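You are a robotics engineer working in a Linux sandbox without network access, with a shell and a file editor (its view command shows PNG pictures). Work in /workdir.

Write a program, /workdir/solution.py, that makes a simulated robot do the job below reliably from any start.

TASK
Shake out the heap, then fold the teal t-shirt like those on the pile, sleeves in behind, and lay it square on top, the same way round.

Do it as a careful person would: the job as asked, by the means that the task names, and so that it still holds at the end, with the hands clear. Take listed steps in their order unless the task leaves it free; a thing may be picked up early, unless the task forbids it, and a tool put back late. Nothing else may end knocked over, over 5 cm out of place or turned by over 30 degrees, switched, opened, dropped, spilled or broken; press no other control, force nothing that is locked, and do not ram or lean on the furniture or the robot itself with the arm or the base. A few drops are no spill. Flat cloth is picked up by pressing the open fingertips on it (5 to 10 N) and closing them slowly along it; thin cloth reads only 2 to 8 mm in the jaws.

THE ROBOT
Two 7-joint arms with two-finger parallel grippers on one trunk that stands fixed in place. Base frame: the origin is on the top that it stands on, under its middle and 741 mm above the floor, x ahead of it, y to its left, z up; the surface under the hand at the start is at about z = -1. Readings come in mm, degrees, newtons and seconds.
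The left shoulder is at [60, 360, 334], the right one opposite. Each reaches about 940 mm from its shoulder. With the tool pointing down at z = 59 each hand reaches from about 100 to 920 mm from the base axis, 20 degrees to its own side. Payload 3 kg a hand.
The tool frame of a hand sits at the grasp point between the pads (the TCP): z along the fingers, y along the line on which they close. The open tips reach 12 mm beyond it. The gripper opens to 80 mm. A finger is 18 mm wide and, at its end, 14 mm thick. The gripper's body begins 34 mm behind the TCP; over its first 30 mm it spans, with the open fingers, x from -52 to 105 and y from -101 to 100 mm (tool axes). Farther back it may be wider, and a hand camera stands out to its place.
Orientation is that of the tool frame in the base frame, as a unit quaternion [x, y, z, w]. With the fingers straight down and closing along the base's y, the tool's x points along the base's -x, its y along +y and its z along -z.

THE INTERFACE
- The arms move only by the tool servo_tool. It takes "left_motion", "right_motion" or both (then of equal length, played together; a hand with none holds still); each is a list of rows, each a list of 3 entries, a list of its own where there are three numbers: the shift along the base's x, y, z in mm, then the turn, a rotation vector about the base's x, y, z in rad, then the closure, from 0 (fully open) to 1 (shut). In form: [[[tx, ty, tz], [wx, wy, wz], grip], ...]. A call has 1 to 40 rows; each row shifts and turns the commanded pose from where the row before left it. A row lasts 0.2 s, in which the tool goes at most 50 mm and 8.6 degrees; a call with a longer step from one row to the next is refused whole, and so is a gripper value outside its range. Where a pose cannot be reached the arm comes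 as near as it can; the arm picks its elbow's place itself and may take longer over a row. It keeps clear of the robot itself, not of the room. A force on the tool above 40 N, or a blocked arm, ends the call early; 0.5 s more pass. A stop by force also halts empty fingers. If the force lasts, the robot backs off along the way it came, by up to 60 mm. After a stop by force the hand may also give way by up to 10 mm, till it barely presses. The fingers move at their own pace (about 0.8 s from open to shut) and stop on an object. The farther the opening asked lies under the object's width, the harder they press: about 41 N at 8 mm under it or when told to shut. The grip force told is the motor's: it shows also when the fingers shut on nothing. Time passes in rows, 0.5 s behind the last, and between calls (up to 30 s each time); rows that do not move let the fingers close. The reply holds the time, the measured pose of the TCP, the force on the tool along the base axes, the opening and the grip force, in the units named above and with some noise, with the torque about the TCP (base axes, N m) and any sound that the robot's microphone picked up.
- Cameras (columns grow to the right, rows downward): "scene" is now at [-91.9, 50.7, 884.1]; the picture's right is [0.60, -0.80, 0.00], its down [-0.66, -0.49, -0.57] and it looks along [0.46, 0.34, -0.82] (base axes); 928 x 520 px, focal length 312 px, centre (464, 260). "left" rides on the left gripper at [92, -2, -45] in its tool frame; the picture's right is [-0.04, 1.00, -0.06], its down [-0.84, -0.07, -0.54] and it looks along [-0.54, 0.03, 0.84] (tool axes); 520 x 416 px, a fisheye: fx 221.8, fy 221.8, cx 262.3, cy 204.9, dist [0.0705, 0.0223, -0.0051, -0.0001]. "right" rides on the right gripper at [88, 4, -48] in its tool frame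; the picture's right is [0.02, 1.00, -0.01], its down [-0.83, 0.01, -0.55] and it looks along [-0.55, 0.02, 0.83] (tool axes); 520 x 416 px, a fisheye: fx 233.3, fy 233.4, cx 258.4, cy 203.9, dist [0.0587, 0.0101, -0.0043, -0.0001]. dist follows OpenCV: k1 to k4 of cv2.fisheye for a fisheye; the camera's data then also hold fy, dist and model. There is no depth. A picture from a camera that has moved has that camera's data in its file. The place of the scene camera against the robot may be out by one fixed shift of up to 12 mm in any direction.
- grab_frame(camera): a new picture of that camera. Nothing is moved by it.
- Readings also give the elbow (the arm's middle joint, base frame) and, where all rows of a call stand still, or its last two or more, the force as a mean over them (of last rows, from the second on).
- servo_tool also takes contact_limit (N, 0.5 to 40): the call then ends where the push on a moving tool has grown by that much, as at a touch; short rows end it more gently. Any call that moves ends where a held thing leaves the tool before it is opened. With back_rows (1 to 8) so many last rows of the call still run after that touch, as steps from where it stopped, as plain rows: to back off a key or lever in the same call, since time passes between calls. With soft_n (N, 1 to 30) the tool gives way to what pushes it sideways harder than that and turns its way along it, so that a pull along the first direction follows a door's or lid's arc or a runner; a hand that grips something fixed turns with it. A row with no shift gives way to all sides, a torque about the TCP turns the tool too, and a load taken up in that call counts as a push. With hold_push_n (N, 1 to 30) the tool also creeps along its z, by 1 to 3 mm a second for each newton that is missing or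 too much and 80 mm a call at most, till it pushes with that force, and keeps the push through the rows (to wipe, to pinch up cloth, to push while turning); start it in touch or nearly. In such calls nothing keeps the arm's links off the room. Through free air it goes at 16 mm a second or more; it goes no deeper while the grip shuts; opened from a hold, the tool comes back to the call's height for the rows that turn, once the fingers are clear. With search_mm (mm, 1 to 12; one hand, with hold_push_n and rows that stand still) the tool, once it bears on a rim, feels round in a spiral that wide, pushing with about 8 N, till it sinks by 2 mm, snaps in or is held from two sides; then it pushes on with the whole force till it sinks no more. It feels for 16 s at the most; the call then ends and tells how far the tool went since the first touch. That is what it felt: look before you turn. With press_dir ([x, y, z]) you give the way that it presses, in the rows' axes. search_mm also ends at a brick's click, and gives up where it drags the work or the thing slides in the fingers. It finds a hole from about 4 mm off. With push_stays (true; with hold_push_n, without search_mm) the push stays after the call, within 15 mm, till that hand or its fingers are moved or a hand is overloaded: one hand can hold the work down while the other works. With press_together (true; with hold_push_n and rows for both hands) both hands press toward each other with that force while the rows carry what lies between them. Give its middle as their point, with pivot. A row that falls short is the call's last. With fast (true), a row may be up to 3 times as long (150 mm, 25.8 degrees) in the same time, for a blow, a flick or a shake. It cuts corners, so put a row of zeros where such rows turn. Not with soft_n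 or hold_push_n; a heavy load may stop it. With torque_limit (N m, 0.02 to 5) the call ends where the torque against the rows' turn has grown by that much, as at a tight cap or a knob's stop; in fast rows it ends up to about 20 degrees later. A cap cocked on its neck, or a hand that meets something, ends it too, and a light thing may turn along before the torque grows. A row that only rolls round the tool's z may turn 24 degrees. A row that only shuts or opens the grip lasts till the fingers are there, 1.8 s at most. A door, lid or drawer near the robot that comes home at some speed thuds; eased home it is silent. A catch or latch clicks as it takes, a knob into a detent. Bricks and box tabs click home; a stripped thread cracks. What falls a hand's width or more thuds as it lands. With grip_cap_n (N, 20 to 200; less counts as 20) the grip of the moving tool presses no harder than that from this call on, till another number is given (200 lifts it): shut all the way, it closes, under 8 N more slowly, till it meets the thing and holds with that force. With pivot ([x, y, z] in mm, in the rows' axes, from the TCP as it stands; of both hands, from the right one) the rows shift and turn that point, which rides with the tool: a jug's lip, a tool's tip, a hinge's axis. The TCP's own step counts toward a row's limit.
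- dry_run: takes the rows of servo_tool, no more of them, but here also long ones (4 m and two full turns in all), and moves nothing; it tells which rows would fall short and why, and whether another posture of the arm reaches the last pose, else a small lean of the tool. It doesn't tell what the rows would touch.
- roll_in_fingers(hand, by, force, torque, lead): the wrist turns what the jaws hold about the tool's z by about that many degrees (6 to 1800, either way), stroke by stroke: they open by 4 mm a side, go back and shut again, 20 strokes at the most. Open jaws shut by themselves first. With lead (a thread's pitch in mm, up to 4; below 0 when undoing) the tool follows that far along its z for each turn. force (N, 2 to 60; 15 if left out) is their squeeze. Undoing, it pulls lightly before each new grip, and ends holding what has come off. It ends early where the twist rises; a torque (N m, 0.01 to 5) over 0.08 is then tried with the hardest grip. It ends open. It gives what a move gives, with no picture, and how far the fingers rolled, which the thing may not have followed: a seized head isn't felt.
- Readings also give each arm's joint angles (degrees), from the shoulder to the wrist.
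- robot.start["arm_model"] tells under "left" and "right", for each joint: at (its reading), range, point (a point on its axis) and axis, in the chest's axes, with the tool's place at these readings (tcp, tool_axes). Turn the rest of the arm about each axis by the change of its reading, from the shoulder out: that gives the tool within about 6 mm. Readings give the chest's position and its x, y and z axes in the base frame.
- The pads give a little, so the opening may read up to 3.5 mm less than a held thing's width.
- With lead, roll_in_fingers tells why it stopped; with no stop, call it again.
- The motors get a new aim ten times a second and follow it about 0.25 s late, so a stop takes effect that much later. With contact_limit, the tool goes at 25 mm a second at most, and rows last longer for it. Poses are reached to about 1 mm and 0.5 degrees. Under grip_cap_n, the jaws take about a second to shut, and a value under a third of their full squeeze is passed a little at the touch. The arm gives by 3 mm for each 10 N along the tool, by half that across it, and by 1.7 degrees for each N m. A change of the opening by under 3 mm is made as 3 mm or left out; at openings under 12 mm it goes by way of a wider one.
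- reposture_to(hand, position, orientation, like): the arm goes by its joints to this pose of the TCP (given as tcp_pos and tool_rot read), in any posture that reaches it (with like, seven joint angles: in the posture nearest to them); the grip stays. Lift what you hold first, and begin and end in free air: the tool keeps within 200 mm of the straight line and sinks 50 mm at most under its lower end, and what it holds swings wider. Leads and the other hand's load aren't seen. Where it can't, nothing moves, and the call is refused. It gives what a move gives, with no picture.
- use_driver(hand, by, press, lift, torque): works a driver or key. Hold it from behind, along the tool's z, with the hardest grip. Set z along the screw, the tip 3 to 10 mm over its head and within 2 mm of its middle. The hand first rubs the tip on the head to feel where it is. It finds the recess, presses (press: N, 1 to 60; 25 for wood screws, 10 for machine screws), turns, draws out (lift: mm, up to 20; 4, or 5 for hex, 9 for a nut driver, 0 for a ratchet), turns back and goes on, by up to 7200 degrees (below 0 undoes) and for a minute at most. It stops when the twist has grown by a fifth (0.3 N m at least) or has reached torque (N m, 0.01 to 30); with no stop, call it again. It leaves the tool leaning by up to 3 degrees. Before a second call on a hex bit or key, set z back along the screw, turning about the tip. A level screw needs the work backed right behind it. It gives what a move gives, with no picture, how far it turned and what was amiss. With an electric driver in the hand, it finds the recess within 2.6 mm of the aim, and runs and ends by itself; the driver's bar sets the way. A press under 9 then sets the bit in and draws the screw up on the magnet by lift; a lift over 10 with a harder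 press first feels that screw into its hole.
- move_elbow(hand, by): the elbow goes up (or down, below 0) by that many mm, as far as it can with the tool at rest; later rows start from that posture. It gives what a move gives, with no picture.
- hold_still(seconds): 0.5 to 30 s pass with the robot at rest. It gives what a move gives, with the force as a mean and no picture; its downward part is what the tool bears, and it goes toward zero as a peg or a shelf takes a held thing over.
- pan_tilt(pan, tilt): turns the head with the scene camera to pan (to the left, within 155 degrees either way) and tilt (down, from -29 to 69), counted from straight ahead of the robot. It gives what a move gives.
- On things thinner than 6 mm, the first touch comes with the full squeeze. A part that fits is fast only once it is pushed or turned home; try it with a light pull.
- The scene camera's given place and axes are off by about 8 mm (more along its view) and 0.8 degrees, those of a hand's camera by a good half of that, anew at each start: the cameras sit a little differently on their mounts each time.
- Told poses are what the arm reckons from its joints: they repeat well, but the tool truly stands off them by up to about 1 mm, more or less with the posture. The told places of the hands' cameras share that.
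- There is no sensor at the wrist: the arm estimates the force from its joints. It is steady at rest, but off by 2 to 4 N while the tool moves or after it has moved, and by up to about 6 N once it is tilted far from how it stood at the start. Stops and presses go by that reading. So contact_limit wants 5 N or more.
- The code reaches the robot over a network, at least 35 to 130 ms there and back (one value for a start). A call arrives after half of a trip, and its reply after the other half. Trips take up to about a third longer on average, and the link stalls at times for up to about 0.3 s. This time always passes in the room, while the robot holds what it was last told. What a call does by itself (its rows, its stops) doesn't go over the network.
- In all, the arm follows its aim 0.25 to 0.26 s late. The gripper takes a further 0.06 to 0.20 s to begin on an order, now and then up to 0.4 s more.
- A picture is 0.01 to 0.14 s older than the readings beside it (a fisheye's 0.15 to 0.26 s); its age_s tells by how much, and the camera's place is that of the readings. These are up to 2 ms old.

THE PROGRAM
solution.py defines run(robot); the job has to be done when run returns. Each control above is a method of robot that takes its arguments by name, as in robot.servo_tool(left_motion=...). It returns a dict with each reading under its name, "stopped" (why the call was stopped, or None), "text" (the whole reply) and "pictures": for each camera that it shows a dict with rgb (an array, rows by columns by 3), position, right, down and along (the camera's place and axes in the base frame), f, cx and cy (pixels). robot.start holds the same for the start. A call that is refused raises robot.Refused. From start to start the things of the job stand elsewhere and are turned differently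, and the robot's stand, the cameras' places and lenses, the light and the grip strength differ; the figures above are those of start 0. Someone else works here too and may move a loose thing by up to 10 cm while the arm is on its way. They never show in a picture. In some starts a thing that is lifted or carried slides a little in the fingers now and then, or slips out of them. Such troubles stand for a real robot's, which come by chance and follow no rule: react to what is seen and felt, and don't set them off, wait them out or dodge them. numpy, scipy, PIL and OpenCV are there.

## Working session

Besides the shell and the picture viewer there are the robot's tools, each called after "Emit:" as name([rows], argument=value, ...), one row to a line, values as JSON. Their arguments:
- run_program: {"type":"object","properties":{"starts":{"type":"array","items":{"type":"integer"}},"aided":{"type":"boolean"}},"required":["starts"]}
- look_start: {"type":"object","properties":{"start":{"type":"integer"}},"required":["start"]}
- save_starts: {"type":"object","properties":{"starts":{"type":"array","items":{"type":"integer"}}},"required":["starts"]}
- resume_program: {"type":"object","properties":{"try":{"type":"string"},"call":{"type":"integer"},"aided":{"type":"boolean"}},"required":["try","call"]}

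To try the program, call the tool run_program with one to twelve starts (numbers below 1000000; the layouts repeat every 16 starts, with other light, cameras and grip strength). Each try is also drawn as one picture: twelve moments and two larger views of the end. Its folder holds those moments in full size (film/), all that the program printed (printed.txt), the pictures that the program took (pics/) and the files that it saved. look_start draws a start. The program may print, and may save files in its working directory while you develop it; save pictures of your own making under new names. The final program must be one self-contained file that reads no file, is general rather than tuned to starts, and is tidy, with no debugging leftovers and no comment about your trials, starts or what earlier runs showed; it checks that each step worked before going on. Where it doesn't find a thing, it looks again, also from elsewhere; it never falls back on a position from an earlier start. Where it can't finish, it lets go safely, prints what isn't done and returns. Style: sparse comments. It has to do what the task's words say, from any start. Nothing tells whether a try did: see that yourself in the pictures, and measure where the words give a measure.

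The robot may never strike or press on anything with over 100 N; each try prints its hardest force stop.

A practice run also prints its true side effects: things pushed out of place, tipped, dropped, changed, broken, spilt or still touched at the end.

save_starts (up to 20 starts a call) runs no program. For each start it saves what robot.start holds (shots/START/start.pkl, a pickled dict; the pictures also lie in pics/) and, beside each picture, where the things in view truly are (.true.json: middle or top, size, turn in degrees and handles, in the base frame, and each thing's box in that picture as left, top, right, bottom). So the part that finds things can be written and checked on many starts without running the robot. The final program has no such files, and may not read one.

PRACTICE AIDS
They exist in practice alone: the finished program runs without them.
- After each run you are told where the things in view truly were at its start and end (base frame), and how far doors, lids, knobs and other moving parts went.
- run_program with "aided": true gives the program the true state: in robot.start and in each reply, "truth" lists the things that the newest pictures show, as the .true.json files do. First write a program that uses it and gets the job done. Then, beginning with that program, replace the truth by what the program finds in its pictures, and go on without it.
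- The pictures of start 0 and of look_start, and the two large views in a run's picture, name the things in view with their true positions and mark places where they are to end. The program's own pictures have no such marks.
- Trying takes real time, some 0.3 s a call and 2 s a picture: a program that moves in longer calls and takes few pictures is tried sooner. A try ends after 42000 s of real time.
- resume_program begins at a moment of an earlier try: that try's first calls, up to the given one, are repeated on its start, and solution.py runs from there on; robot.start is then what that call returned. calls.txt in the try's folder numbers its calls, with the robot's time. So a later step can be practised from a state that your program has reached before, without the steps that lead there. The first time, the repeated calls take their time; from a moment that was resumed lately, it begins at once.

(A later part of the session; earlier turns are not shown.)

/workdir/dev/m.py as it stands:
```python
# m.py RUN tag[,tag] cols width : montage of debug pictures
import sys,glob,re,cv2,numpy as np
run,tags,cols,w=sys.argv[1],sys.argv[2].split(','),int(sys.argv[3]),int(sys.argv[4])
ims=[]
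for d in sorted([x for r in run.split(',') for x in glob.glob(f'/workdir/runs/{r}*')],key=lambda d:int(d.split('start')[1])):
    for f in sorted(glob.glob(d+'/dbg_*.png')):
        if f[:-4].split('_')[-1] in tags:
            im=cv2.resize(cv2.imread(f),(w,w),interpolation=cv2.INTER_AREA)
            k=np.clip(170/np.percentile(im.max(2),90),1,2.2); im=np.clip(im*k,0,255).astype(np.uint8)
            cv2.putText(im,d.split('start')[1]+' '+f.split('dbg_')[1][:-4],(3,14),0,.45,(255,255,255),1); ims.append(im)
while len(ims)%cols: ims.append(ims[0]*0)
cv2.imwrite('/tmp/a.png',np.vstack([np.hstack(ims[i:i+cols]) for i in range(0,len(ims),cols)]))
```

Emit:
run_program(starts=[12,14,15,17,18,19,20,21,22,23,25,28], aided=true)

```text
start 12: the program ran to its end; ended at 123 s after 52 calls; force stops 1, the hardest at 40 N; side effects: none; picture: runs/058_start12/film.png
truly, at the start (base frame, mm): teal t-shirt middle [369.0, 353.0, 30.0], its own corners (two of the hem, then the upper outer ends) [[294.0, 326.0, 0.0], [361.0, 355.0, 0.0], [443.0, 272.0, -1.0], [295.0, 411.0, -1.0]], the middle of its top edge [455.0, 354.0, 3.0], 20% lying open; centre cap middle [293.0, 626.0, 17.0], turned 94.0 degrees; clock movement middle [361.0, 706.0, 30.0], turned -86.0 degrees; dial nut middle [289.0, 686.0, 16.0], turned 94.0 degrees; hour hand middle [244.0, 609.0, 15.0], turned -176.0 degrees; hour marker middle [202.0, 550.0, 14.0], turned 94.0 degrees; clock parts board middle [271.0, 655.0, 7.0], turned -86.0 degrees; quarter marker middle [199.0, 590.0, 14.0], turned 94.0 degrees; hour marker middle [197.0, 630.0, 14.0], turned 94.0 degrees; rubber washer middle [285.0, 746.0, 14.0], turned 94.0 degrees; hour marker middle [194.0, 669.0, 14.0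], turned 94.0 degrees; hour marker middle [160.0, 547.0, 14.0], turned 94.0 degrees; minute hand middle [236.0, 721.0, 15.0], turned -176.0 degrees; quarter marker middle [158.0, 587.0, 14.0], turned 94.0 degrees; hour marker middle [155.0, 627.0, 14.0], turned 94.0 degrees; quarter marker middle [191.0, 709.0, 14.0], turned 94.0 degrees
truly, at the end (base frame, mm): teal t-shirt middle [377.0, 32.0, 4.0], its own corners (two of the hem, then the upper outer ends) [[305.0, 184.0, 20.0], [311.0, -120.0, 22.0], [339.0, -204.0, 8.0], [353.0, 246.0, 8.0]], the middle of its top edge [259.0, 22.0, 0.0], 55% lying open; hour marker middle [202.0, 550.0, 14.0], turned 94.0 degrees; centre cap middle [293.0, 626.0, 17.0], turned 94.0 degrees; hour hand middle [244.0, 609.0, 15.0], turned -176.0 degrees; quarter marker middle [199.0, 590.0, 14.0], turned 94.0 degrees; hour marker middle [160.0, 547.0, 14.0], turned 94.0 degrees; quarter marker middle [158.0, 587.0, 14.0], turned 94.0 degrees; hour marker middle [197.0, 630.0, 14.0], turned 94.0 degrees; clock parts board middle [271.0, 655.0, 7.0], turned -86.0 degrees; dial nut middle [289.0, 686.0, 16.0], turned 94.0 degrees; hour marker middle [155.0, 627.0, 14.0], turned 94.0 degrees; clock movement middle [361.0, 706.0, 30.0], turned -86.0 degrees; hour marker middle [194.0, 669.0, 14.0], turned 94.0 degrees; hour marker middle [152.0, 667.0, 14.0], turned 94.0 degrees

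start 14: the program ran to its end; ended at 130 s after 57 calls; force stops 0; side effects: none; picture: runs/058_start14/film.png
truly, at the start (base frame, mm): teal t-shirt middle [290.0, 431.0, 22.0], its own corners (two of the hem, then the upper outer ends) [[212.0, 418.0, -8.0], [283.0, 434.0, -8.0], [351.0, 339.0, -9.0], [227.0, 501.0, -9.0]], the middle of its top edge [376.0, 419.0, -5.0], 20% lying open; centre cap middle [237.0, 627.0, 9.0], turned 98.0 degrees; clock movement middle [299.0, 711.0, 22.0], turned -82.0 degrees; hour hand middle [189.0, 606.0, 7.0], turned -172.0 degrees; dial nut middle [229.0, 686.0, 8.0], turned 98.0 degrees; yellow towel middle [434.0, -309.0, 14.0], its own corners [[331.0, -285.0, 12.0], [406.0, -377.0, -9.0], [529.0, -280.0, -9.0], [364.0, -252.0, -9.0]], 19% lying open; hour marker middle [151.0, 544.0, 6.0], turned 98.0 degrees; clock parts board middle [213.0, 654.0, -1.0], turned -82.0 degrees; quarter marker middle [146.0, 584.0, 6.0], turned 98.0 degrees; hour marker middle [140.0, 624.0, 6.0], turned 98.0 degrees
truly, at the end (base frame, mm): teal t-shirt middle [367.0, 30.0, -3.0], its own corners (two of the hem, then the upper outer ends) [[290.0, 178.0, 14.0], [302.0, -116.0, 18.0], [368.0, -124.0, -9.0], [343.0, 190.0, -9.0]], the middle of its top edge [253.0, 18.0, -8.0], 49% lying open; centre cap middle [237.0, 627.0, 9.0], turned 98.0 degrees; hour marker middle [151.0, 544.0, 6.0], turned 98.0 degrees; hour hand middle [189.0, 606.0, 7.0], turned -172.0 degrees; quarter marker middle [146.0, 584.0, 6.0], turned 98.0 degrees; hour marker middle [109.0, 539.0, 6.0], turned 98.0 degrees; dial nut middle [229.0, 686.0, 8.0], turned 98.0 degrees; hour marker middle [140.0, 624.0, 6.0], turned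 98.0 degrees; quarter marker middle [104.0, 578.0, 6.0], turned 98.0 degrees; clock parts board middle [213.0, 654.0, -1.0], turned -82.0 degrees; clock movement middle [299.0, 711.0, 22.0], turned -82.0 degrees; hour marker middle [99.0, 618.0, 6.0], turned 98.0 degrees
Not done: the shirt did not lie flat

start 15: the program ran to its end; ended at 121 s after 51 calls; force stops 0; side effects: none; picture: runs/058_start15/film.png
truly, at the start (base frame, mm): teal t-shirt middle [418.0, 235.0, 30.0], its own corners (two of the hem, then the upper outer ends) [[339.0, 243.0, -1.0], [412.0, 239.0, -1.0], [451.0, 129.0, -1.0], [376.0, 319.0, -1.0]], the middle of its top edge [497.0, 199.0, 3.0], 21% lying open; rubber washer middle [379.0, 569.0, 14.0], turned 82.0 degrees; minute hand middle [327.0, 554.0, 15.0], turned 172.0 degrees; dial nut middle [371.0, 509.0, 15.0], turned 82.0 degrees; quarter marker middle [280.0, 552.0, 14.0], turned 82.0 degrees; hour marker middle [286.0, 592.0, 14.0], turned 82.0 degrees; clock movement middle [446.0, 514.0, 30.0], turned -98.0 degrees; hour marker middle [275.0, 512.0, 14.0], turned 82.0 degrees; centre cap middle [363.0, 450.0, 17.0], turned 82.0 degrees; clock parts board middle [347.0, 482.0, 7.0], turned -98.0 degrees; quarter marker middle [239.0, 558.0, 14.0], turned 82.0 degrees; hour marker middle [244.0, 597.0, 14.0], turned 82.0 degrees; hour hand middle [312.0, 442.0, 15.0], turned 172.0 degrees; hour marker middle [269.0, 473.0, 14.0], turned 82.0 degrees; hour marker middle [233.0, 518.0, 14.0], turned 82.0 degrees; hour marker middle [228.0, 478.0, 14.0], turned 82.0 degrees
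truly, at the end (base frame, mm): teal t-shirt middle [345.0, 49.0, 5.0], its own corners (two of the hem, then the upper outer ends) [[267.0, 176.0, 20.0], [250.0, -69.0, 25.0], [328.0, -105.0, -1.0], [349.0, 238.0, -1.0]], the middle of its top edge [236.0, 58.0, 0.0], 49% lying open; centre cap middle [363.0, 450.0, 17.0], turned 82.0 degrees; hour hand middle [312.0, 442.0, 15.0], turned 172.0 degrees; quarter marker middle [264.0, 433.0, 14.0], turned 82.0 degrees; dial nut middle [371.0, 509.0, 15.0], turned 82.0 degrees; hour marker middle [269.0, 473.0, 14.0], turned 82.0 degrees; hour marker middle [258.0, 393.0, 14.0], turned 82.0 degrees; clock parts board middle [347.0, 482.0, 7.0], turned -98.0 degrees; hour marker middle [275.0, 512.0, 14.0], turned 82.0 degrees; quarter marker middle [222.0, 439.0, 14.0], turned 82.0 degrees; clock movement middle [446.0, 514.0, 30.0], turned -98.0 degrees; hour marker middle [228.0, 478.0, 14.0], turned 82.0 degrees; hour marker middle [217.0, 399.0, 14.0], turned 82.0 degrees; quarter marker middle [280.0, 552.0, 14.0], turned 82.0 degrees; minute hand middle [327.0, 554.0, 15.0], turned 172.0 degrees; rubber washer middle [379.0, 569.0, 14.0], turned 82.0 degrees

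start 17: the program ran to its end; ended at 118 s after 52 calls; force stops 0; side effects: none; picture: runs/058_start17/film.png
truly, at the start (base frame, mm): teal t-shirt middle [388.0, 414.0, 27.0], its own corners (two of the hem, then the upper outer ends) [[314.0, 386.0, -4.0], [380.0, 416.0, -4.0], [465.0, 336.0, -4.0], [312.0, 471.0, -4.0]], the middle of its top edge [474.0, 419.0, 0.0], 21% lying open; centre cap middle [272.0, 620.0, 14.0], turned 96.0 degrees; clock movement middle [336.0, 703.0, 26.0], turned -84.0 degrees; dial nut middle [265.0, 680.0, 12.0], turned 96.0 degrees; hour hand middle [224.0, 600.0, 12.0], turned -174.0 degrees; hour marker middle [184.0, 540.0, 10.0], turned 96.0 degrees; clock parts board middle [249.0, 648.0, 3.0], turned -84.0 degrees; quarter marker middle [180.0, 580.0, 10.0], turned 96.0 degrees; rubber washer middle [259.0, 739.0, 11.0], turned 96.0 degrees; hour marker middle [176.0, 619.0, 10.0], turned 96.0 degrees
truly, at the end (base frame, mm): teal t-shirt middle [349.0, 23.0, 2.0], its own corners (two of the hem, then the upper outer ends) [[266.0, 161.0, 25.0], [268.0, -112.0, 21.0], [364.0, -146.0, -4.0], [343.0, 212.0, -3.0]], the middle of its top edge [228.0, 13.0, -4.0], 51% lying open; hour marker middle [184.0, 540.0, 10.0], turned 96.0 degrees; centre cap middle [272.0, 620.0, 14.0], turned 96.0 degrees; hour hand middle [224.0, 600.0, 12.0], turned -174.0 degrees; quarter marker middle [180.0, 580.0, 10.0], turned 96.0 degrees; hour marker middle [143.0, 535.0, 10.0], turned 96.0 degrees; quarter marker middle [138.0, 575.0, 10.0], turned 96.0 degrees; hour marker middle [176.0, 619.0, 10.0], turned 96.0 degrees; dial nut middle [265.0, 680.0, 12.0], turned 96.0 degrees; clock parts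 board middle [249.0, 648.0, 3.0], turned -84.0 degrees; clock movement middle [336.0, 703.0, 26.0], turned -84.0 degrees; hour marker middle [134.0, 615.0, 10.0], turned 96.0 degrees; hour marker middle [171.0, 659.0, 10.0], turned 96.0 degrees; hour marker middle [129.0, 655.0, 10.0], turned 96.0 degrees

start 18: the program ran to its end; ended at 125 s after 53 calls; force stops 0; side effects: none; picture: runs/058_start18/film.png
truly, at the start (base frame, mm): teal t-shirt middle [291.0, 349.0, 30.0], its own corners (two of the hem, then the upper outer ends) [[216.0, 376.0, 0.0], [286.0, 356.0, 0.0], [298.0, 239.0, -1.0], [271.0, 442.0, -1.0]], the middle of its top edge [359.0, 296.0, 3.0], 21% lying open; centre cap middle [288.0, 632.0, 17.0], turned 90.0 degrees; hour hand middle [238.0, 618.0, 15.0], turned 180.0 degrees; dial nut middle [288.0, 692.0, 16.0], turned 90.0 degrees; clock movement middle [361.0, 707.0, 30.0], turned -90.0 degrees; hour marker middle [191.0, 562.0, 14.0], turned 90.0 degrees; quarter marker middle [192.0, 602.0, 14.0], turned 90.0 degrees; clock parts board middle [268.0, 662.0, 7.0], turned -90.0 degrees; hour marker middle [192.0, 642.0, 14.0], turned 90.0 degrees; hour marker middle [149.0, 563.0, 14.0], turned 90.0 degrees; hour marker middle [192.0, 682.0, 14.0], turned 90.0 degrees; rubber washer middle [288.0, 752.0, 14.0], turned 90.0 degrees; quarter marker middle [150.0, 603.0, 14.0], turned 90.0 degrees; hour marker middle [150.0, 643.0, 14.0], turned 90.0 degrees; minute hand middle [238.0, 731.0, 15.0], turned 180.0 degrees; quarter marker middle [192.0, 722.0, 14.0], turned 90.0 degrees
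truly, at the end (base frame, mm): teal t-shirt middle [373.0, 45.0, 5.0], its own corners (two of the hem, then the upper outer ends) [[286.0, 188.0, 26.0], [296.0, -108.0, 30.0], [351.0, -170.0, 12.0], [347.0, 273.0, 1.0]], the middle of its top edge [259.0, 47.0, 0.0], 53% lying open; hour marker middle [191.0, 562.0, 14.0], turned 90.0 degrees; centre cap middle [288.0, 632.0, 17.0], turned 90.0 degrees; hour hand middle [238.0, 618.0, 15.0], turned 180.0 degrees; quarter marker middle [192.0, 602.0, 14.0], turned 90.0 degrees; hour marker middle [149.0, 563.0, 14.0], turned 90.0 degrees; quarter marker middle [150.0, 603.0, 14.0], turned 90.0 degrees; hour marker middle [192.0, 642.0, 14.0], turned 90.0 degrees; dial nut middle [288.0, 692.0, 16.0], turned 90.0 degrees; clock parts board middle [268.0, 662.0, 7.0], turned -90.0 degrees; clock movement middle [361.0, 707.0, 30.0], turned -90.0 degrees; hour marker middle [150.0, 643.0, 14.0], turned 90.0 degrees; hour marker middle [192.0, 682.0, 14.0], turned 90.0 degrees

start 19: the program ran to its end; ended at 116 s after 51 calls; force stops 0; side effects: none; picture: runs/058_start19/film.png
truly, at the start (base frame, mm): teal t-shirt middle [516.0, 381.0, 27.0], its own corners (two of the hem, then the upper outer ends) [[438.0, 365.0, -3.0], [509.0, 383.0, -3.0], [579.0, 290.0, -4.0], [451.0, 449.0, -4.0]], the middle of its top edge [602.0, 370.0, 0.0], 21% lying open; hour marker middle [348.0, 582.0, 11.0], turned 92.0 degrees; centre cap middle [442.0, 655.0, 14.0], turned 92.0 degrees; quarter marker middle [347.0, 622.0, 11.0], turned 92.0 degrees; hour hand middle [392.0, 639.0, 12.0], turned -178.0 degrees; hour marker middle [306.0, 581.0, 11.0], turned 92.0 degrees; quarter marker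 middle [305.0, 621.0, 11.0], turned 92.0 degrees; hour marker middle [346.0, 662.0, 11.0], turned 92.0 degrees; clock parts board middle [421.0, 684.0, 4.0], turned -88.0 degrees; dial nut middle [440.0, 715.0, 13.0], turned 92.0 degrees; hour marker middle [304.0, 661.0, 11.0], turned 92.0 degrees; hour marker middle [345.0, 702.0, 11.0], turned 92.0 degrees; clock movement middle [513.0, 732.0, 27.0], turned -88.0 degrees; hour marker middle [303.0, 701.0, 11.0], turned 92.0 degrees; quarter marker middle [343.0, 742.0, 11.0], turned 92.0 degrees; minute hand middle [389.0, 752.0, 12.0], turned -178.0 degrees
truly, at the end (base frame, mm): teal t-shirt middle [412.0, 40.0, 3.0], its own corners (two of the hem, then the upper outer ends) [[334.0, 171.0, 24.0], [330.0, -98.0, 11.0], [402.0, -174.0, 6.0], [403.0, 249.0, -2.0]], the middle of its top edge [297.0, 37.0, -1.0], 51% lying open; hour marker middle [348.0, 582.0, 11.0], turned 92.0 degrees; hour marker middle [306.0, 581.0, 11.0], turned 92.0 degrees; quarter marker middle [347.0, 622.0, 11.0], turned 92.0 degrees; quarter marker middle [305.0, 621.0, 11.0], turned 92.0 degrees; hour hand middle [392.0, 639.0, 12.0], turned -178.0 degrees; hour marker middle [346.0, 662.0, 11.0], turned 92.0 degrees; hour marker middle [304.0, 661.0, 11.0], turned 92.0 degrees; centre cap middle [442.0, 655.0, 14.0], turned 92.0 degrees; hour marker middle [345.0, 702.0, 11.0], turned 92.0 degrees; clock parts board middle [421.0, 684.0, 4.0], turned -88.0 degrees; hour marker middle [303.0, 701.0, 11.0], turned 92.0 degrees; dial nut middle [440.0, 715.0, 13.0], turned 92.0 degrees; folded teal t-shirt middle [128.0, 649.0, 25.0]; quarter marker middle [343.0, 742.0, 11.0], turned 92.0 degrees; quarter marker middle [301.0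, 741.0, 11.0], turned 92.0 degrees

start 20: the program ran to its end; ended at 129 s after 56 calls; force stops 0; side effects: none; picture: runs/058_start20/film.png
truly, at the start (base frame, mm): teal t-shirt middle [388.0, 273.0, 24.0], its own corners (two of the hem, then the upper outer ends) [[312.0, 253.0, -6.0], [381.0, 276.0, -6.0], [456.0, 186.0, -6.0], [320.0, 338.0, -6.0]], the middle of its top edge [475.0, 268.0, -2.0], 21% lying open; hour hand middle [409.0, 511.0, 10.0], turned 172.0 degrees; centre cap middle [461.0, 518.0, 12.0], turned 82.0 degrees; hour marker middle [367.0, 541.0, 8.0], turned 82.0 degrees; hour marker middle [373.0, 581.0, 8.0], turned 82.0 degrees; quarter marker middle [361.0, 502.0, 8.0], turned 82.0 degrees; dial nut middle [469.0, 577.0, 10.0], turned 82.0 degrees; quarter marker middle [379.0, 620.0, 8.0], turned 82.0 degrees; clock parts board middle [445.0, 550.0, 1.0], turned -98.0 degrees; hour marker middle [326.0, 547.0, 8.0], turned 82.0 degrees; hour marker middle [331.0, 587.0, 8.0], turned 82.0 degrees; hour marker middle [356.0, 462.0, 8.0], turned 82.0 degrees; quarter marker middle [320.0, 508.0, 8.0], turned 82.0 degrees; minute hand middle [425.0, 622.0, 10.0], turned 172.0 degrees; quarter marker middle [337.0, 626.0, 8.0], turned 82.0 degrees; rubber washer middle [478.0, 636.0, 9.0], turned 82.0 degrees
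truly, at the end (base frame, mm): teal t-shirt middle [409.0, 36.0, 0.0], its own corners (two of the hem, then the upper outer ends) [[344.0, 192.0, 18.0], [311.0, -98.0, 13.0], [407.0, -127.0, -6.0], [405.0, 215.0, -6.0]], the middle of its top edge [297.0, 31.0, -6.0], 48% lying open; hour marker middle [356.0, 462.0, 8.0], turned 82.0 degrees; hour marker middle [314.0, 468.0, 8.0], turned 82.0 degrees; quarter marker middle [361.0, 502.0, 8.0], turned 82.0 degrees; quarter marker middle [320.0, 508.0, 8.0], turned 82.0 degrees; hour hand middle [409.0, 511.0, 10.0], turned 172.0 degrees; hour marker middle [367.0, 541.0, 8.0], turned 82.0 degrees; hour marker middle [326.0, 547.0, 8.0], turned 82.0 degrees; centre cap middle [461.0, 518.0, 12.0], turned 82.0 degrees; hour marker middle [373.0, 581.0, 8.0], turned 82.0 degrees; hour marker middle [331.0, 587.0, 8.0], turned 82.0 degrees; clock parts board middle [445.0, 550.0, 1.0], turned -98.0 degrees; dial nut middle [469.0, 577.0, 10.0], turned 82.0 degrees; quarter marker middle [379.0, 620.0, 8.0], turned 82.0 degrees; quarter marker middle [337.0, 626.0, 8.0], turned 82.0 degrees; folded teal t-shirt middle [159.0, 564.0, 22.0]
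Not done: the shirt did not lie flat

start 21: the program ran to its end; ended at 125 s after 52 calls; force stops 0; side effects: none; picture: runs/058_start21/film.png
truly, at the start (base frame, mm): teal t-shirt middle [483.0, 270.0, 25.0], its own corners (two of the hem, then the upper outer ends) [[409.0, 297.0, -5.0], [478.0, 276.0, -5.0], [489.0, 160.0, -5.0], [463.0, 362.0, -5.0]], the middle of its top edge [551.0, 216.0, -1.0], 20% lying open; hour hand middle [399.0, 499.0, 11.0], turned 173.0 degrees; hour marker middle [356.0, 529.0, 9.0], turned 83.0 degrees; centre cap middle [450.0, 508.0, 12.0], turned 83.0 degrees; hour marker middle [361.0, 569.0, 9.0], turned 83.0 degrees; dial nut middle [458.0, 567.0, 11.0], turned 83.0 degrees; quarter marker middle [351.0, 490.0, 9.0], turned 83.0 degrees; quarter marker middle [366.0, 609.0, 9.0], turned 83.0 degrees; hour marker middle [315.0, 534.0, 9.0], turned 83.0 degrees; hour marker middle [319.0, 574.0, 9.0], turned 83.0 degrees; minute hand middle [413.0, 612.0, 11.0], turned 173.0 degrees; clock parts board middle [434.0, 540.0, 2.0], turned -97.0 degrees; quarter marker middle [310.0, 495.0, 9.0], turned 83.0 degrees; hour marker middle [347.0, 450.0, 9.0], turned 83.0 degrees; quarter marker middle [324.0, 614.0, 9.0], turned 83.0 degrees; rubber washer middle [465.0, 627.0, 10.0], turned 83.0 degrees
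truly, at the end (base frame, mm): teal t-shirt middle [397.0, 39.0, 1.0], its own corners (two of the hem, then the upper outer ends) [[320.0, 176.0, 22.0], [306.0, -76.0, 13.0], [375.0, -176.0, -3.0], [389.0, 254.0, 2.0]], the middle of its top edge [285.0, 36.0, -5.0], 50% lying open; hour marker middle [347.0, 450.0, 9.0], turned 83.0 degrees; hour marker middle [305.0, 455.0, 9.0], turned 83.0 degrees; quarter marker middle [351.0, 490.0, 9.0], turned 83.0 degrees; quarter marker middle [310.0, 495.0, 9.0], turned 83.0 degrees; hour hand middle [399.0, 499.0, 11.0], turned 173.0 degrees; hour marker middle [356.0, 529.0, 9.0], turned 83.0 degrees; hour marker middle [315.0, 534.0, 9.0], turned 83.0 degrees; centre cap middle [450.0, 508.0, 12.0], turned 83.0 degrees; hour marker middle [361.0, 569.0, 9.0], turned 83.0 degrees; hour marker middle [319.0, 574.0, 9.0], turned 83.0 degrees; clock parts board middle [434.0, 540.0, 2.0], turned -97.0 degrees; dial nut middle [458.0, 567.0, 11.0], turned 83.0 degrees; quarter marker middle [366.0, 609.0, 9.0], turned 83.0 degrees; quarter marker middle [324.0, 614.0, 9.0], turned 83.0 degrees; minute hand middle [413.0, 612.0, 11.0], turned 173.0 degrees

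start 22: the program ran to its end; ended at 121 s after 54 calls; force stops 0; side effects: none; picture: runs/058_start22/film.png
truly, at the start (base frame, mm): teal t-shirt middle [467.0, 244.0, 26.0], its own corners (two of the hem, then the upper outer ends) [[388.0, 254.0, -5.0], [461.0, 248.0, -5.0], [497.0, 137.0, -5.0], [428.0, 330.0, -5.0]], the middle of its top edge [545.0, 205.0, -1.0], 21% lying open; centre cap middle [418.0, 514.0, 13.0], turned 86.0 degrees; dial nut middle [422.0, 574.0, 11.0], turned 86.0 degrees; clock movement middle [496.0, 584.0, 26.0], turned -94.0 degrees; hour hand middle [367.0, 503.0, 11.0], turned 176.0 degrees; clock parts board middle [400.0, 546.0, 3.0], turned -94.0 degrees; quarter marker middle [320.0, 491.0, 10.0], turned 86.0 degrees; hour marker middle [323.0, 531.0, 10.0], turned 86.0 degrees; rubber washer middle [426.0, 634.0, 10.0], turned 86.0 degrees; hour marker middle [318.0, 451.0, 10.0], turned 86.0 degrees; hour marker middle [326.0, 570.0, 10.0], turned 86.0 degrees; minute hand middle [375.0, 616.0, 11.0], turned 176.0 degrees; quarter marker middle [328.0, 610.0, 10.0], turned 86.0 degrees; quarter marker middle [279.0, 493.0, 10.0], turned 86.0 degrees; hour marker middle [281.0, 533.0, 10.0], turned 86.0 degrees; hour marker middle [276.0, 453.0, 10.0], turned 86.0 degrees
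truly, at the end (base frame, mm): teal t-shirt middle [412.0, 59.0, 2.0], its own corners (two of the hem, then the upper outer ends) [[330.0, 183.0, 22.0], [338.0, -103.0, 15.0], [372.0, -164.0, 4.0], [418.0, 276.0, 2.0]], the middle of its top edge [293.0, 68.0, -4.0], 54% lying open; hour marker middle [318.0, 451.0, 10.0], turned 86.0 degrees; quarter marker middle [320.0, 491.0, 10.0], turned 86.0 degrees; hour marker middle [276.0, 453.0, 10.0], turned 86.0 degrees; hour hand middle [367.0, 503.0, 11.0], turned 176.0 degrees; quarter marker middle [279.0, 493.0, 10.0], turned 86.0 degrees; centre cap middle [418.0, 514.0, 13.0], turned 86.0 degrees; hour marker middle [323.0, 531.0, 10.0], turned 86.0 degrees; hour marker middle [281.0, 533.0, 10.0], turned 86.0 degrees; hour marker middle [326.0, 570.0, 10.0], turned 86.0 degrees; clock parts board middle [400.0, 546.0, 3.0], turned -94.0 degrees; hour marker middle [284.0, 573.0, 10.0], turned 86.0 degrees; dial nut middle [422.0, 574.0, 11.0], turned 86.0 degrees; quarter marker middle [328.0, 610.0, 10.0], turned 86.0 degrees; quarter marker middle [286.0, 613.0, 10.0], turned 86.0 degrees; minute hand middle [375.0, 616.0, 11.0], turned 176.0 degrees

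start 23: the program ran to its end; ended at 121 s after 53 calls; force stops 0; side effects: none; picture: runs/058_start23/film.png
truly, at the start (base frame, mm): teal t-shirt middle [375.0, 449.0, 28.0], its own corners (two of the hem, then the upper outer ends) [[299.0, 426.0, -2.0], [368.0, 451.0, -2.0], [446.0, 365.0, -3.0], [304.0, 511.0, -3.0]], the middle of its top edge [462.0, 447.0, 2.0], 21% lying open; yellow towel middle [476.0, -223.0, 21.0], its own corners [[374.0, -197.0, 18.0], [447.0, -290.0, -3.0], [573.0, -196.0, -3.0], [408.0, -165.0, -3.0]], 19% lying open; hour marker middle [212.0, 636.0, 12.0], turned 96.0 degrees; centre cap middle [300.0, 717.0, 15.0], turned 96.0 degrees
truly, at the end (base frame, mm): teal t-shirt middle [379.0, 114.0, 5.0], its own corners (two of the hem, then the upper outer ends) [[288.0, 246.0, 19.0], [303.0, -27.0, 17.0], [399.0, -69.0, -3.0], [362.0, 285.0, -3.0]], the middle of its top edge [259.0, 100.0, 0.0], 51% lying open; hour marker middle [212.0, 636.0, 12.0], turned 96.0 degrees; hour marker middle [170.0, 632.0, 12.0], turned 96.0 degrees; quarter marker middle [208.0, 676.0, 12.0], turned 96.0 degrees; centre cap middle [300.0, 717.0, 15.0], turned 96.0 degrees; yellow towel middle [476.0, -223.0, 21.0], its own corners [[374.0, -197.0, 18.0], [447.0, -290.0, -3.0], [573.0, -196.0, -3.0], [408.0, -165.0, -3.0]], 19% lying open; hour hand middle [252.0, 697.0, 13.0], turned -174.0 degrees; quarter marker middle [166.0, 671.0, 12.0], turned 96.0 degrees

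start 25: the program ran to its end; ended at 120 s after 51 calls; force stops 0; side effects: none; picture: runs/058_start25/film.png
truly, at the start (base frame, mm): teal t-shirt middle [447.0, 231.0, 32.0], its own corners (two of the hem, then the upper outer ends) [[370.0, 250.0, 1.0], [442.0, 237.0, 1.0], [465.0, 123.0, 1.0], [417.0, 321.0, 1.0]], the middle of its top edge [520.0, 185.0, 5.0], 20% lying open; centre cap middle [383.0, 494.0, 19.0], turned 82.0 degrees; clock movement middle [466.0, 557.0, 32.0], turned -98.0 degrees; dial nut middle [392.0, 553.0, 17.0], turned 82.0 degrees; hour hand middle [332.0, 487.0, 17.0], turned 172.0 degrees; rubber washer middle [401.0, 612.0, 16.0], turned 82.0 degrees; clock parts board middle [368.0, 526.0, 9.0], turned -98.0 degrees; minute hand middle [348.0, 599.0, 17.0], turned 172.0 degrees; hour marker middle [290.0, 518.0, 16.0], turned 82.0 degrees; hour marker middle [295.0, 557.0, 16.0], turned 82.0 degrees; quarter marker middle [284.0, 478.0, 16.0], turned 82.0 degrees; quarter marker middle [301.0, 597.0, 16.0], turned 82.0 degrees; hour marker middle [278.0, 439.0, 16.0], turned 82.0 degrees; hour marker middle [307.0, 636.0, 16.0], turned 82.0 degrees; hour marker middle [248.0, 524.0, 16.0], turned 82.0 degrees; hour marker middle [254.0, 563.0, 16.0], turned 82.0 degrees
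truly, at the end (base frame, mm): teal t-shirt middle [358.0, 48.0, 8.0], its own corners (two of the hem, then the upper outer ends) [[275.0, 177.0, 23.0], [268.0, -64.0, 31.0], [343.0, -156.0, 3.0], [369.0, 222.0, 2.0]], the middle of its top edge [246.0, 53.0, 2.0], 50% lying open; centre cap middle [383.0, 494.0, 19.0], turned 82.0 degrees; hour marker middle [278.0, 439.0, 16.0], turned 82.0 degrees; hour hand middle [332.0, 487.0, 17.0], turned 172.0 degrees; quarter marker middle [284.0, 478.0, 16.0], turned 82.0 degrees; hour marker middle [290.0, 518.0, 16.0], turned 82.0 degrees; hour marker middle [236.0, 445.0, 16.0], turned 82.0 degrees; quarter marker middle [242.0, 484.0, 16.0], turned 82.0 degrees; dial nut middle [392.0, 553.0, 17.0], turned 82.0 degrees; clock parts board middle [368.0, 526.0, 9.0], turned -98.0 degrees; hour marker middle [248.0, 524.0, 16.0], turned 82.0 degrees; hour marker middle [295.0, 557.0, 16.0], turned 82.0 degrees; hour marker middle [254.0, 563.0, 16.0], turned 82.0 degrees; clock movement middle [466.0, 557.0, 32.0], turned -98.0 degrees; quarter marker middle [301.0, 597.0, 16.0], turned 82.0 degrees; minute hand middle [348.0, 599.0, 17.0], turned 172.0 degrees

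start 28: the program ran to its end; ended at 129 s after 53 calls; force stops 1, the hardest at 40 N; side effects: none; picture: runs/058_start28/film.png
truly, at the start (base frame, mm): teal t-shirt middle [369.0, 353.0, 30.0], its own corners (two of the hem, then the upper outer ends) [[294.0, 326.0, 0.0], [361.0, 355.0, 0.0], [443.0, 272.0, -1.0], [295.0, 411.0, -1.0]], the middle of its top edge [455.0, 354.0, 3.0], 20% lying open; centre cap middle [293.0, 626.0, 17.0], turned 94.0 degrees; hour marker middle [202.0, 550.0, 14.0], turned 94.0 degrees; hour hand middle [244.0, 609.0, 15.0], turned -176.0 degrees; quarter marker middle [199.0, 590.0, 14.0], turned 94.0 degrees; hour marker middle [160.0, 547.0, 14.0], turned 94.0 degrees; hour marker middle [197.0, 630.0, 14.0], turned 94.0 degrees; dial nut middle [289.0, 686.0, 16.0], turned 94.0 degrees; quarter marker middle [158.0, 587.0, 14.0], turned 94.0 degrees; clock parts board middle [271.0, 655.0, 7.0], turned -86.0 degrees; clock movement middle [361.0, 706.0, 30.0], turned -86.0 degrees; hour marker middle [155.0, 627.0, 14.0], turned 94.0 degrees; hour marker middle [194.0, 669.0, 14.0], turned 94.0 degrees; hour marker middle [152.0, 667.0, 14.0], turned 94.0 degrees; quarter marker middle [191.0, 709.0, 14.0], turned 94.0 degrees; rubber washer middle [285.0, 746.0, 14.0], turned 94.0 degrees
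truly, at the end (base frame, mm): teal t-shirt middle [374.0, 36.0, 5.0], its own corners (two of the hem, then the upper outer ends) [[302.0, 184.0, 25.0], [306.0, -115.0, 22.0], [355.0, -121.0, 1.0], [350.0, 223.0, 7.0]], the middle of its top edge [252.0, 30.0, 7.0], 53% lying open; hour marker middle [202.0, 550.0, 14.0], turned 94.0 degrees; centre cap middle [293.0, 626.0, 17.0], turned 94.0 degrees; hour hand middle [244.0, 609.0, 15.0], turned -176.0 degrees; quarter marker middle [199.0, 590.0, 14.0], turned 94.0 degrees; hour marker middle [160.0, 547.0, 14.0], turned 94.0 degrees; quarter marker middle [158.0, 587.0, 14.0], turned 94.0 degrees; hour marker middle [197.0, 630.0, 14.0], turned 94.0 degrees; clock parts board middle [271.0, 655.0, 7.0], turned -86.0 degrees; dial nut middle [289.0, 686.0, 16.0], turned 94.0 degrees; hour marker middle [155.0, 627.0, 14.0], turned 94.0 degrees; clock movement middle [361.0, 706.0, 30.0], turned -86.0 degrees; hour marker middle [194.0, 669.0, 14.0], turned 94.0 degrees; hour marker middle [152.0, 667.0, 14.0], turned 94.0 degrees
```

```bash
cd /workdir; python3 dev/m.py 058 halved 6 300; grep -h STOP runs/058_start{12,28}/log.txt | cut -c1-260; grep -h "feel_table" runs/058_start12/log.txt | cut -c1-100; grep -h "^survey" runs/058_start{12,28}/log.txt; for d in runs/058*; do echo $d $(grep -h "VAR semi" $d/log.txt) $(grep -o "open 0.[0-9]*" $d/log.txt | sort | tail -1) $(grep -c "pinch<fold_hem" $d/log.txt) $(grep "pinch<fold_hem" $d/log.txt | grep -o " g[0-9.]*"); done
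```

```text
  .feel_table<survey t=11/8 r[380, 1, 11] g44.1 f[1, 0, 3] q[41, 29, 6, 138, -11, 14, 8] STOP stopped in row 11 (right hand): the force on the tool passed its limit at 40 N (the readin
  .hang<shake_out t=72/517 l[385, 239, 429] g4.2 f[0, -3, 0] q[4, -40, 13, 140, 8, 80, 14] r[396, -175, 429] g2.9 f[2, 4, -1] q[32, -32, -3, 135, -2, 77, 29] STOP stopped in row 16 (left hand): the force on the tool changed by as much as was asked; the 
  .feel_table<survey t=11/8 r[380, 0, 11] g43.9 f[0, -1, 2] q[40, 29, 6, 138, -12, 14, 9] STOP stopped in row 12 (right hand): the force on the tool passed its limit at 40 N (the readin
  .hang<shake_out t=76/606 l[386, 232, 428] g5.5 f[-1, 0, -1] q[4, -39, 14, 140, 9, 79, 14] r[394, -167, 428] g3.1 f[1, 0, 0] q[33, -32, -2, 135, -2, 76, 30] STOP stopped in row 14 (left hand): the force on the tool changed by as much as was asked; the 
  .feel_table<survey t=8/6 r[379, 1, 33] g44.1 f[0, 0, 1] q[40, 25, 7, 139, -10, 17, 7] 
  .feel_table<survey t=11/8 r[380, 1, 11] g44.1 f[1, 0, 3] q[41, 29, 6, 138, -11, 14, 8] STOP stoppe
  .feel_table<survey t=12/9 r[380, 0, 158] g44.1 f[2, 0, -2] q[36, 6, 13, 141, -2, 34, 2] 
survey -1.2 wall 3.9 549.8 work [500.0, 35.0]
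survey -1.2 wall 3.5 547.6 work [500.0, 35.0]
runs/058_start12 VAR semi 325 open 0.88 1 g3.1 g2.9
runs/058_start14 VAR semi 365 open 0.82 1 g3.4 g3.6
runs/058_start15 VAR semi 325 open 0.88 1 g2.8 g2.8
runs/058_start17 VAR semi 365 open 0.87 1 g3.7 g3.4
runs/058_start18 VAR semi 325 open 0.84 1 g3.5 g3.2
runs/058_start19 VAR semi 345 open 0.92 1 g2.9 g2.6
runs/058_start20 VAR semi 365 open 0.83 1 g3.4 g3.1
runs/058_start21 VAR semi 325 open 0.91 1 g2.9 g3.2
runs/058_start22 VAR semi 345 open 0.89 1 g2.7 g1.9
runs/058_start23 VAR semi 365 open 0.88 1 g2.6 g2.6
runs/058_start25 VAR semi 345 open 0.87 1 g3.2 g3.0
runs/058_start28 VAR semi 345 open 0.86 1 g3.6 g3.1
```

View /tmp/a.png

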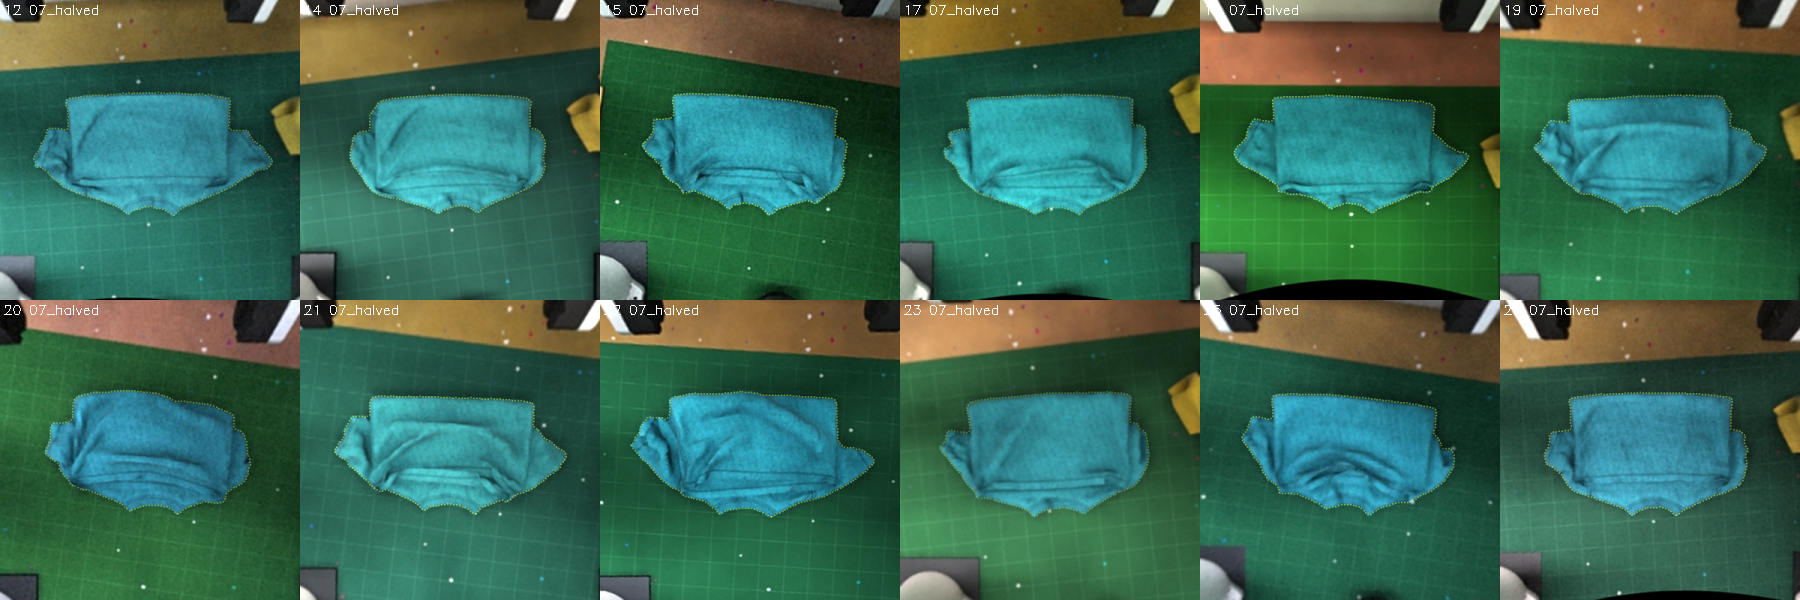

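```bash
cd /workdir && python3 - <<'E'
import cv2,glob,numpy as np
ims=[]
for s in (12,18,21,15,19,22,25,28):
    f=sorted(glob.glob(f'/workdir/runs/058_start{s}/dbg_*shirt.png'))[-1]; a=cv2.imread(f)[180:330]
    f=sorted(glob.glob(f'/workdir/runs/058_start{s}/dbg_*collar.png'))[1]; b=cv2.imread(f)[70:240,20:420]
    im=np.clip(cv2.resize(np.vstack([a,b]),None,fx=1.2,fy=1.2,interpolation=cv2.INTER_CUBIC)*1.3,0,255).astype(np.uint8); cv2.putText(im,str(s),(3,14),0,.5,(255,255,255)); ims.append(im)
cv2.imwrite('/tmp/a.png',np.vstack([np.hstack(ims[:4]),np.hstack(ims[4:])]))
E
for s in 12 18 21 15 19 22 25 28; do echo $s $(grep "shake_out<attempt" runs/058_start$s/log.txt | tail -2 | head -1 | sed 's/ [fq]\[[^]]*\]//g' | cut -d' ' -f5-) $(grep -h "open 0.[56][0-9]" runs/058_start$s/log.txt | head -1 | sed 's/.*own//') $(grep ^depth runs/058_start$s/log.txt); done
```

```text
12 l[205, 230, 29] g4.2 r[216, -174, 28] g2.9 (458,223,2)(454,-90,9)(232,-151,0)(207,253,11) neck (310,63,4) open 0.63 depth 246.0
18 l[210, 238, 29] g6.4 r[209, -167, 28] g3.5 (459,215,7)(478,-85,7)(205,-167,14)(230,239,24) neck (324,34,5) open 0.63 depth 241.6
21 l[220, 246, 24] g4.1 r[200, -146, 23] g3.8 (459,220,-5)(466,-91,2)(198,-153,0)(222,246,6) neck (319,53,-1) open 0.62 depth 246.9
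15 l[223, 254, 29] g6.8 r[198, -147, 28] g3.2 (469,233,0)(447,-82,8)(219,-137,4)(224,279,19) neck (312,77,4) open 0.63 depth 244.8
19 l[214, 235, 25] g6.4 r[204, -151, 25] g4.5 (447,194,4)(443,-109,4)(191,-165,9)(220,237,15) neck (309,38,1) open 0.59 depth 225.2
22 l[215, 232, 24] g3.1 r[206, -147, 24] g2.9 (485,196,3)(476,-101,3)(222,-171,2)(221,245,13) neck (338,50,2) open 0.65 depth 253.1
25 l[223, 248, 30] g4.5 r[198, -142, 30] g3.0 (471,222,7)(457,-84,11)(202,-140,1)(223,265,19) neck (324,73,6) open 0.63 depth 241.2
28 l[206, 222, 29] g5.5 r[215, -166, 29] g3.1 (447,226,3)(479,-83,8)(226,-183,8)(206,231,21) neck (319,50,4) open 0.64 depth 244.7
```

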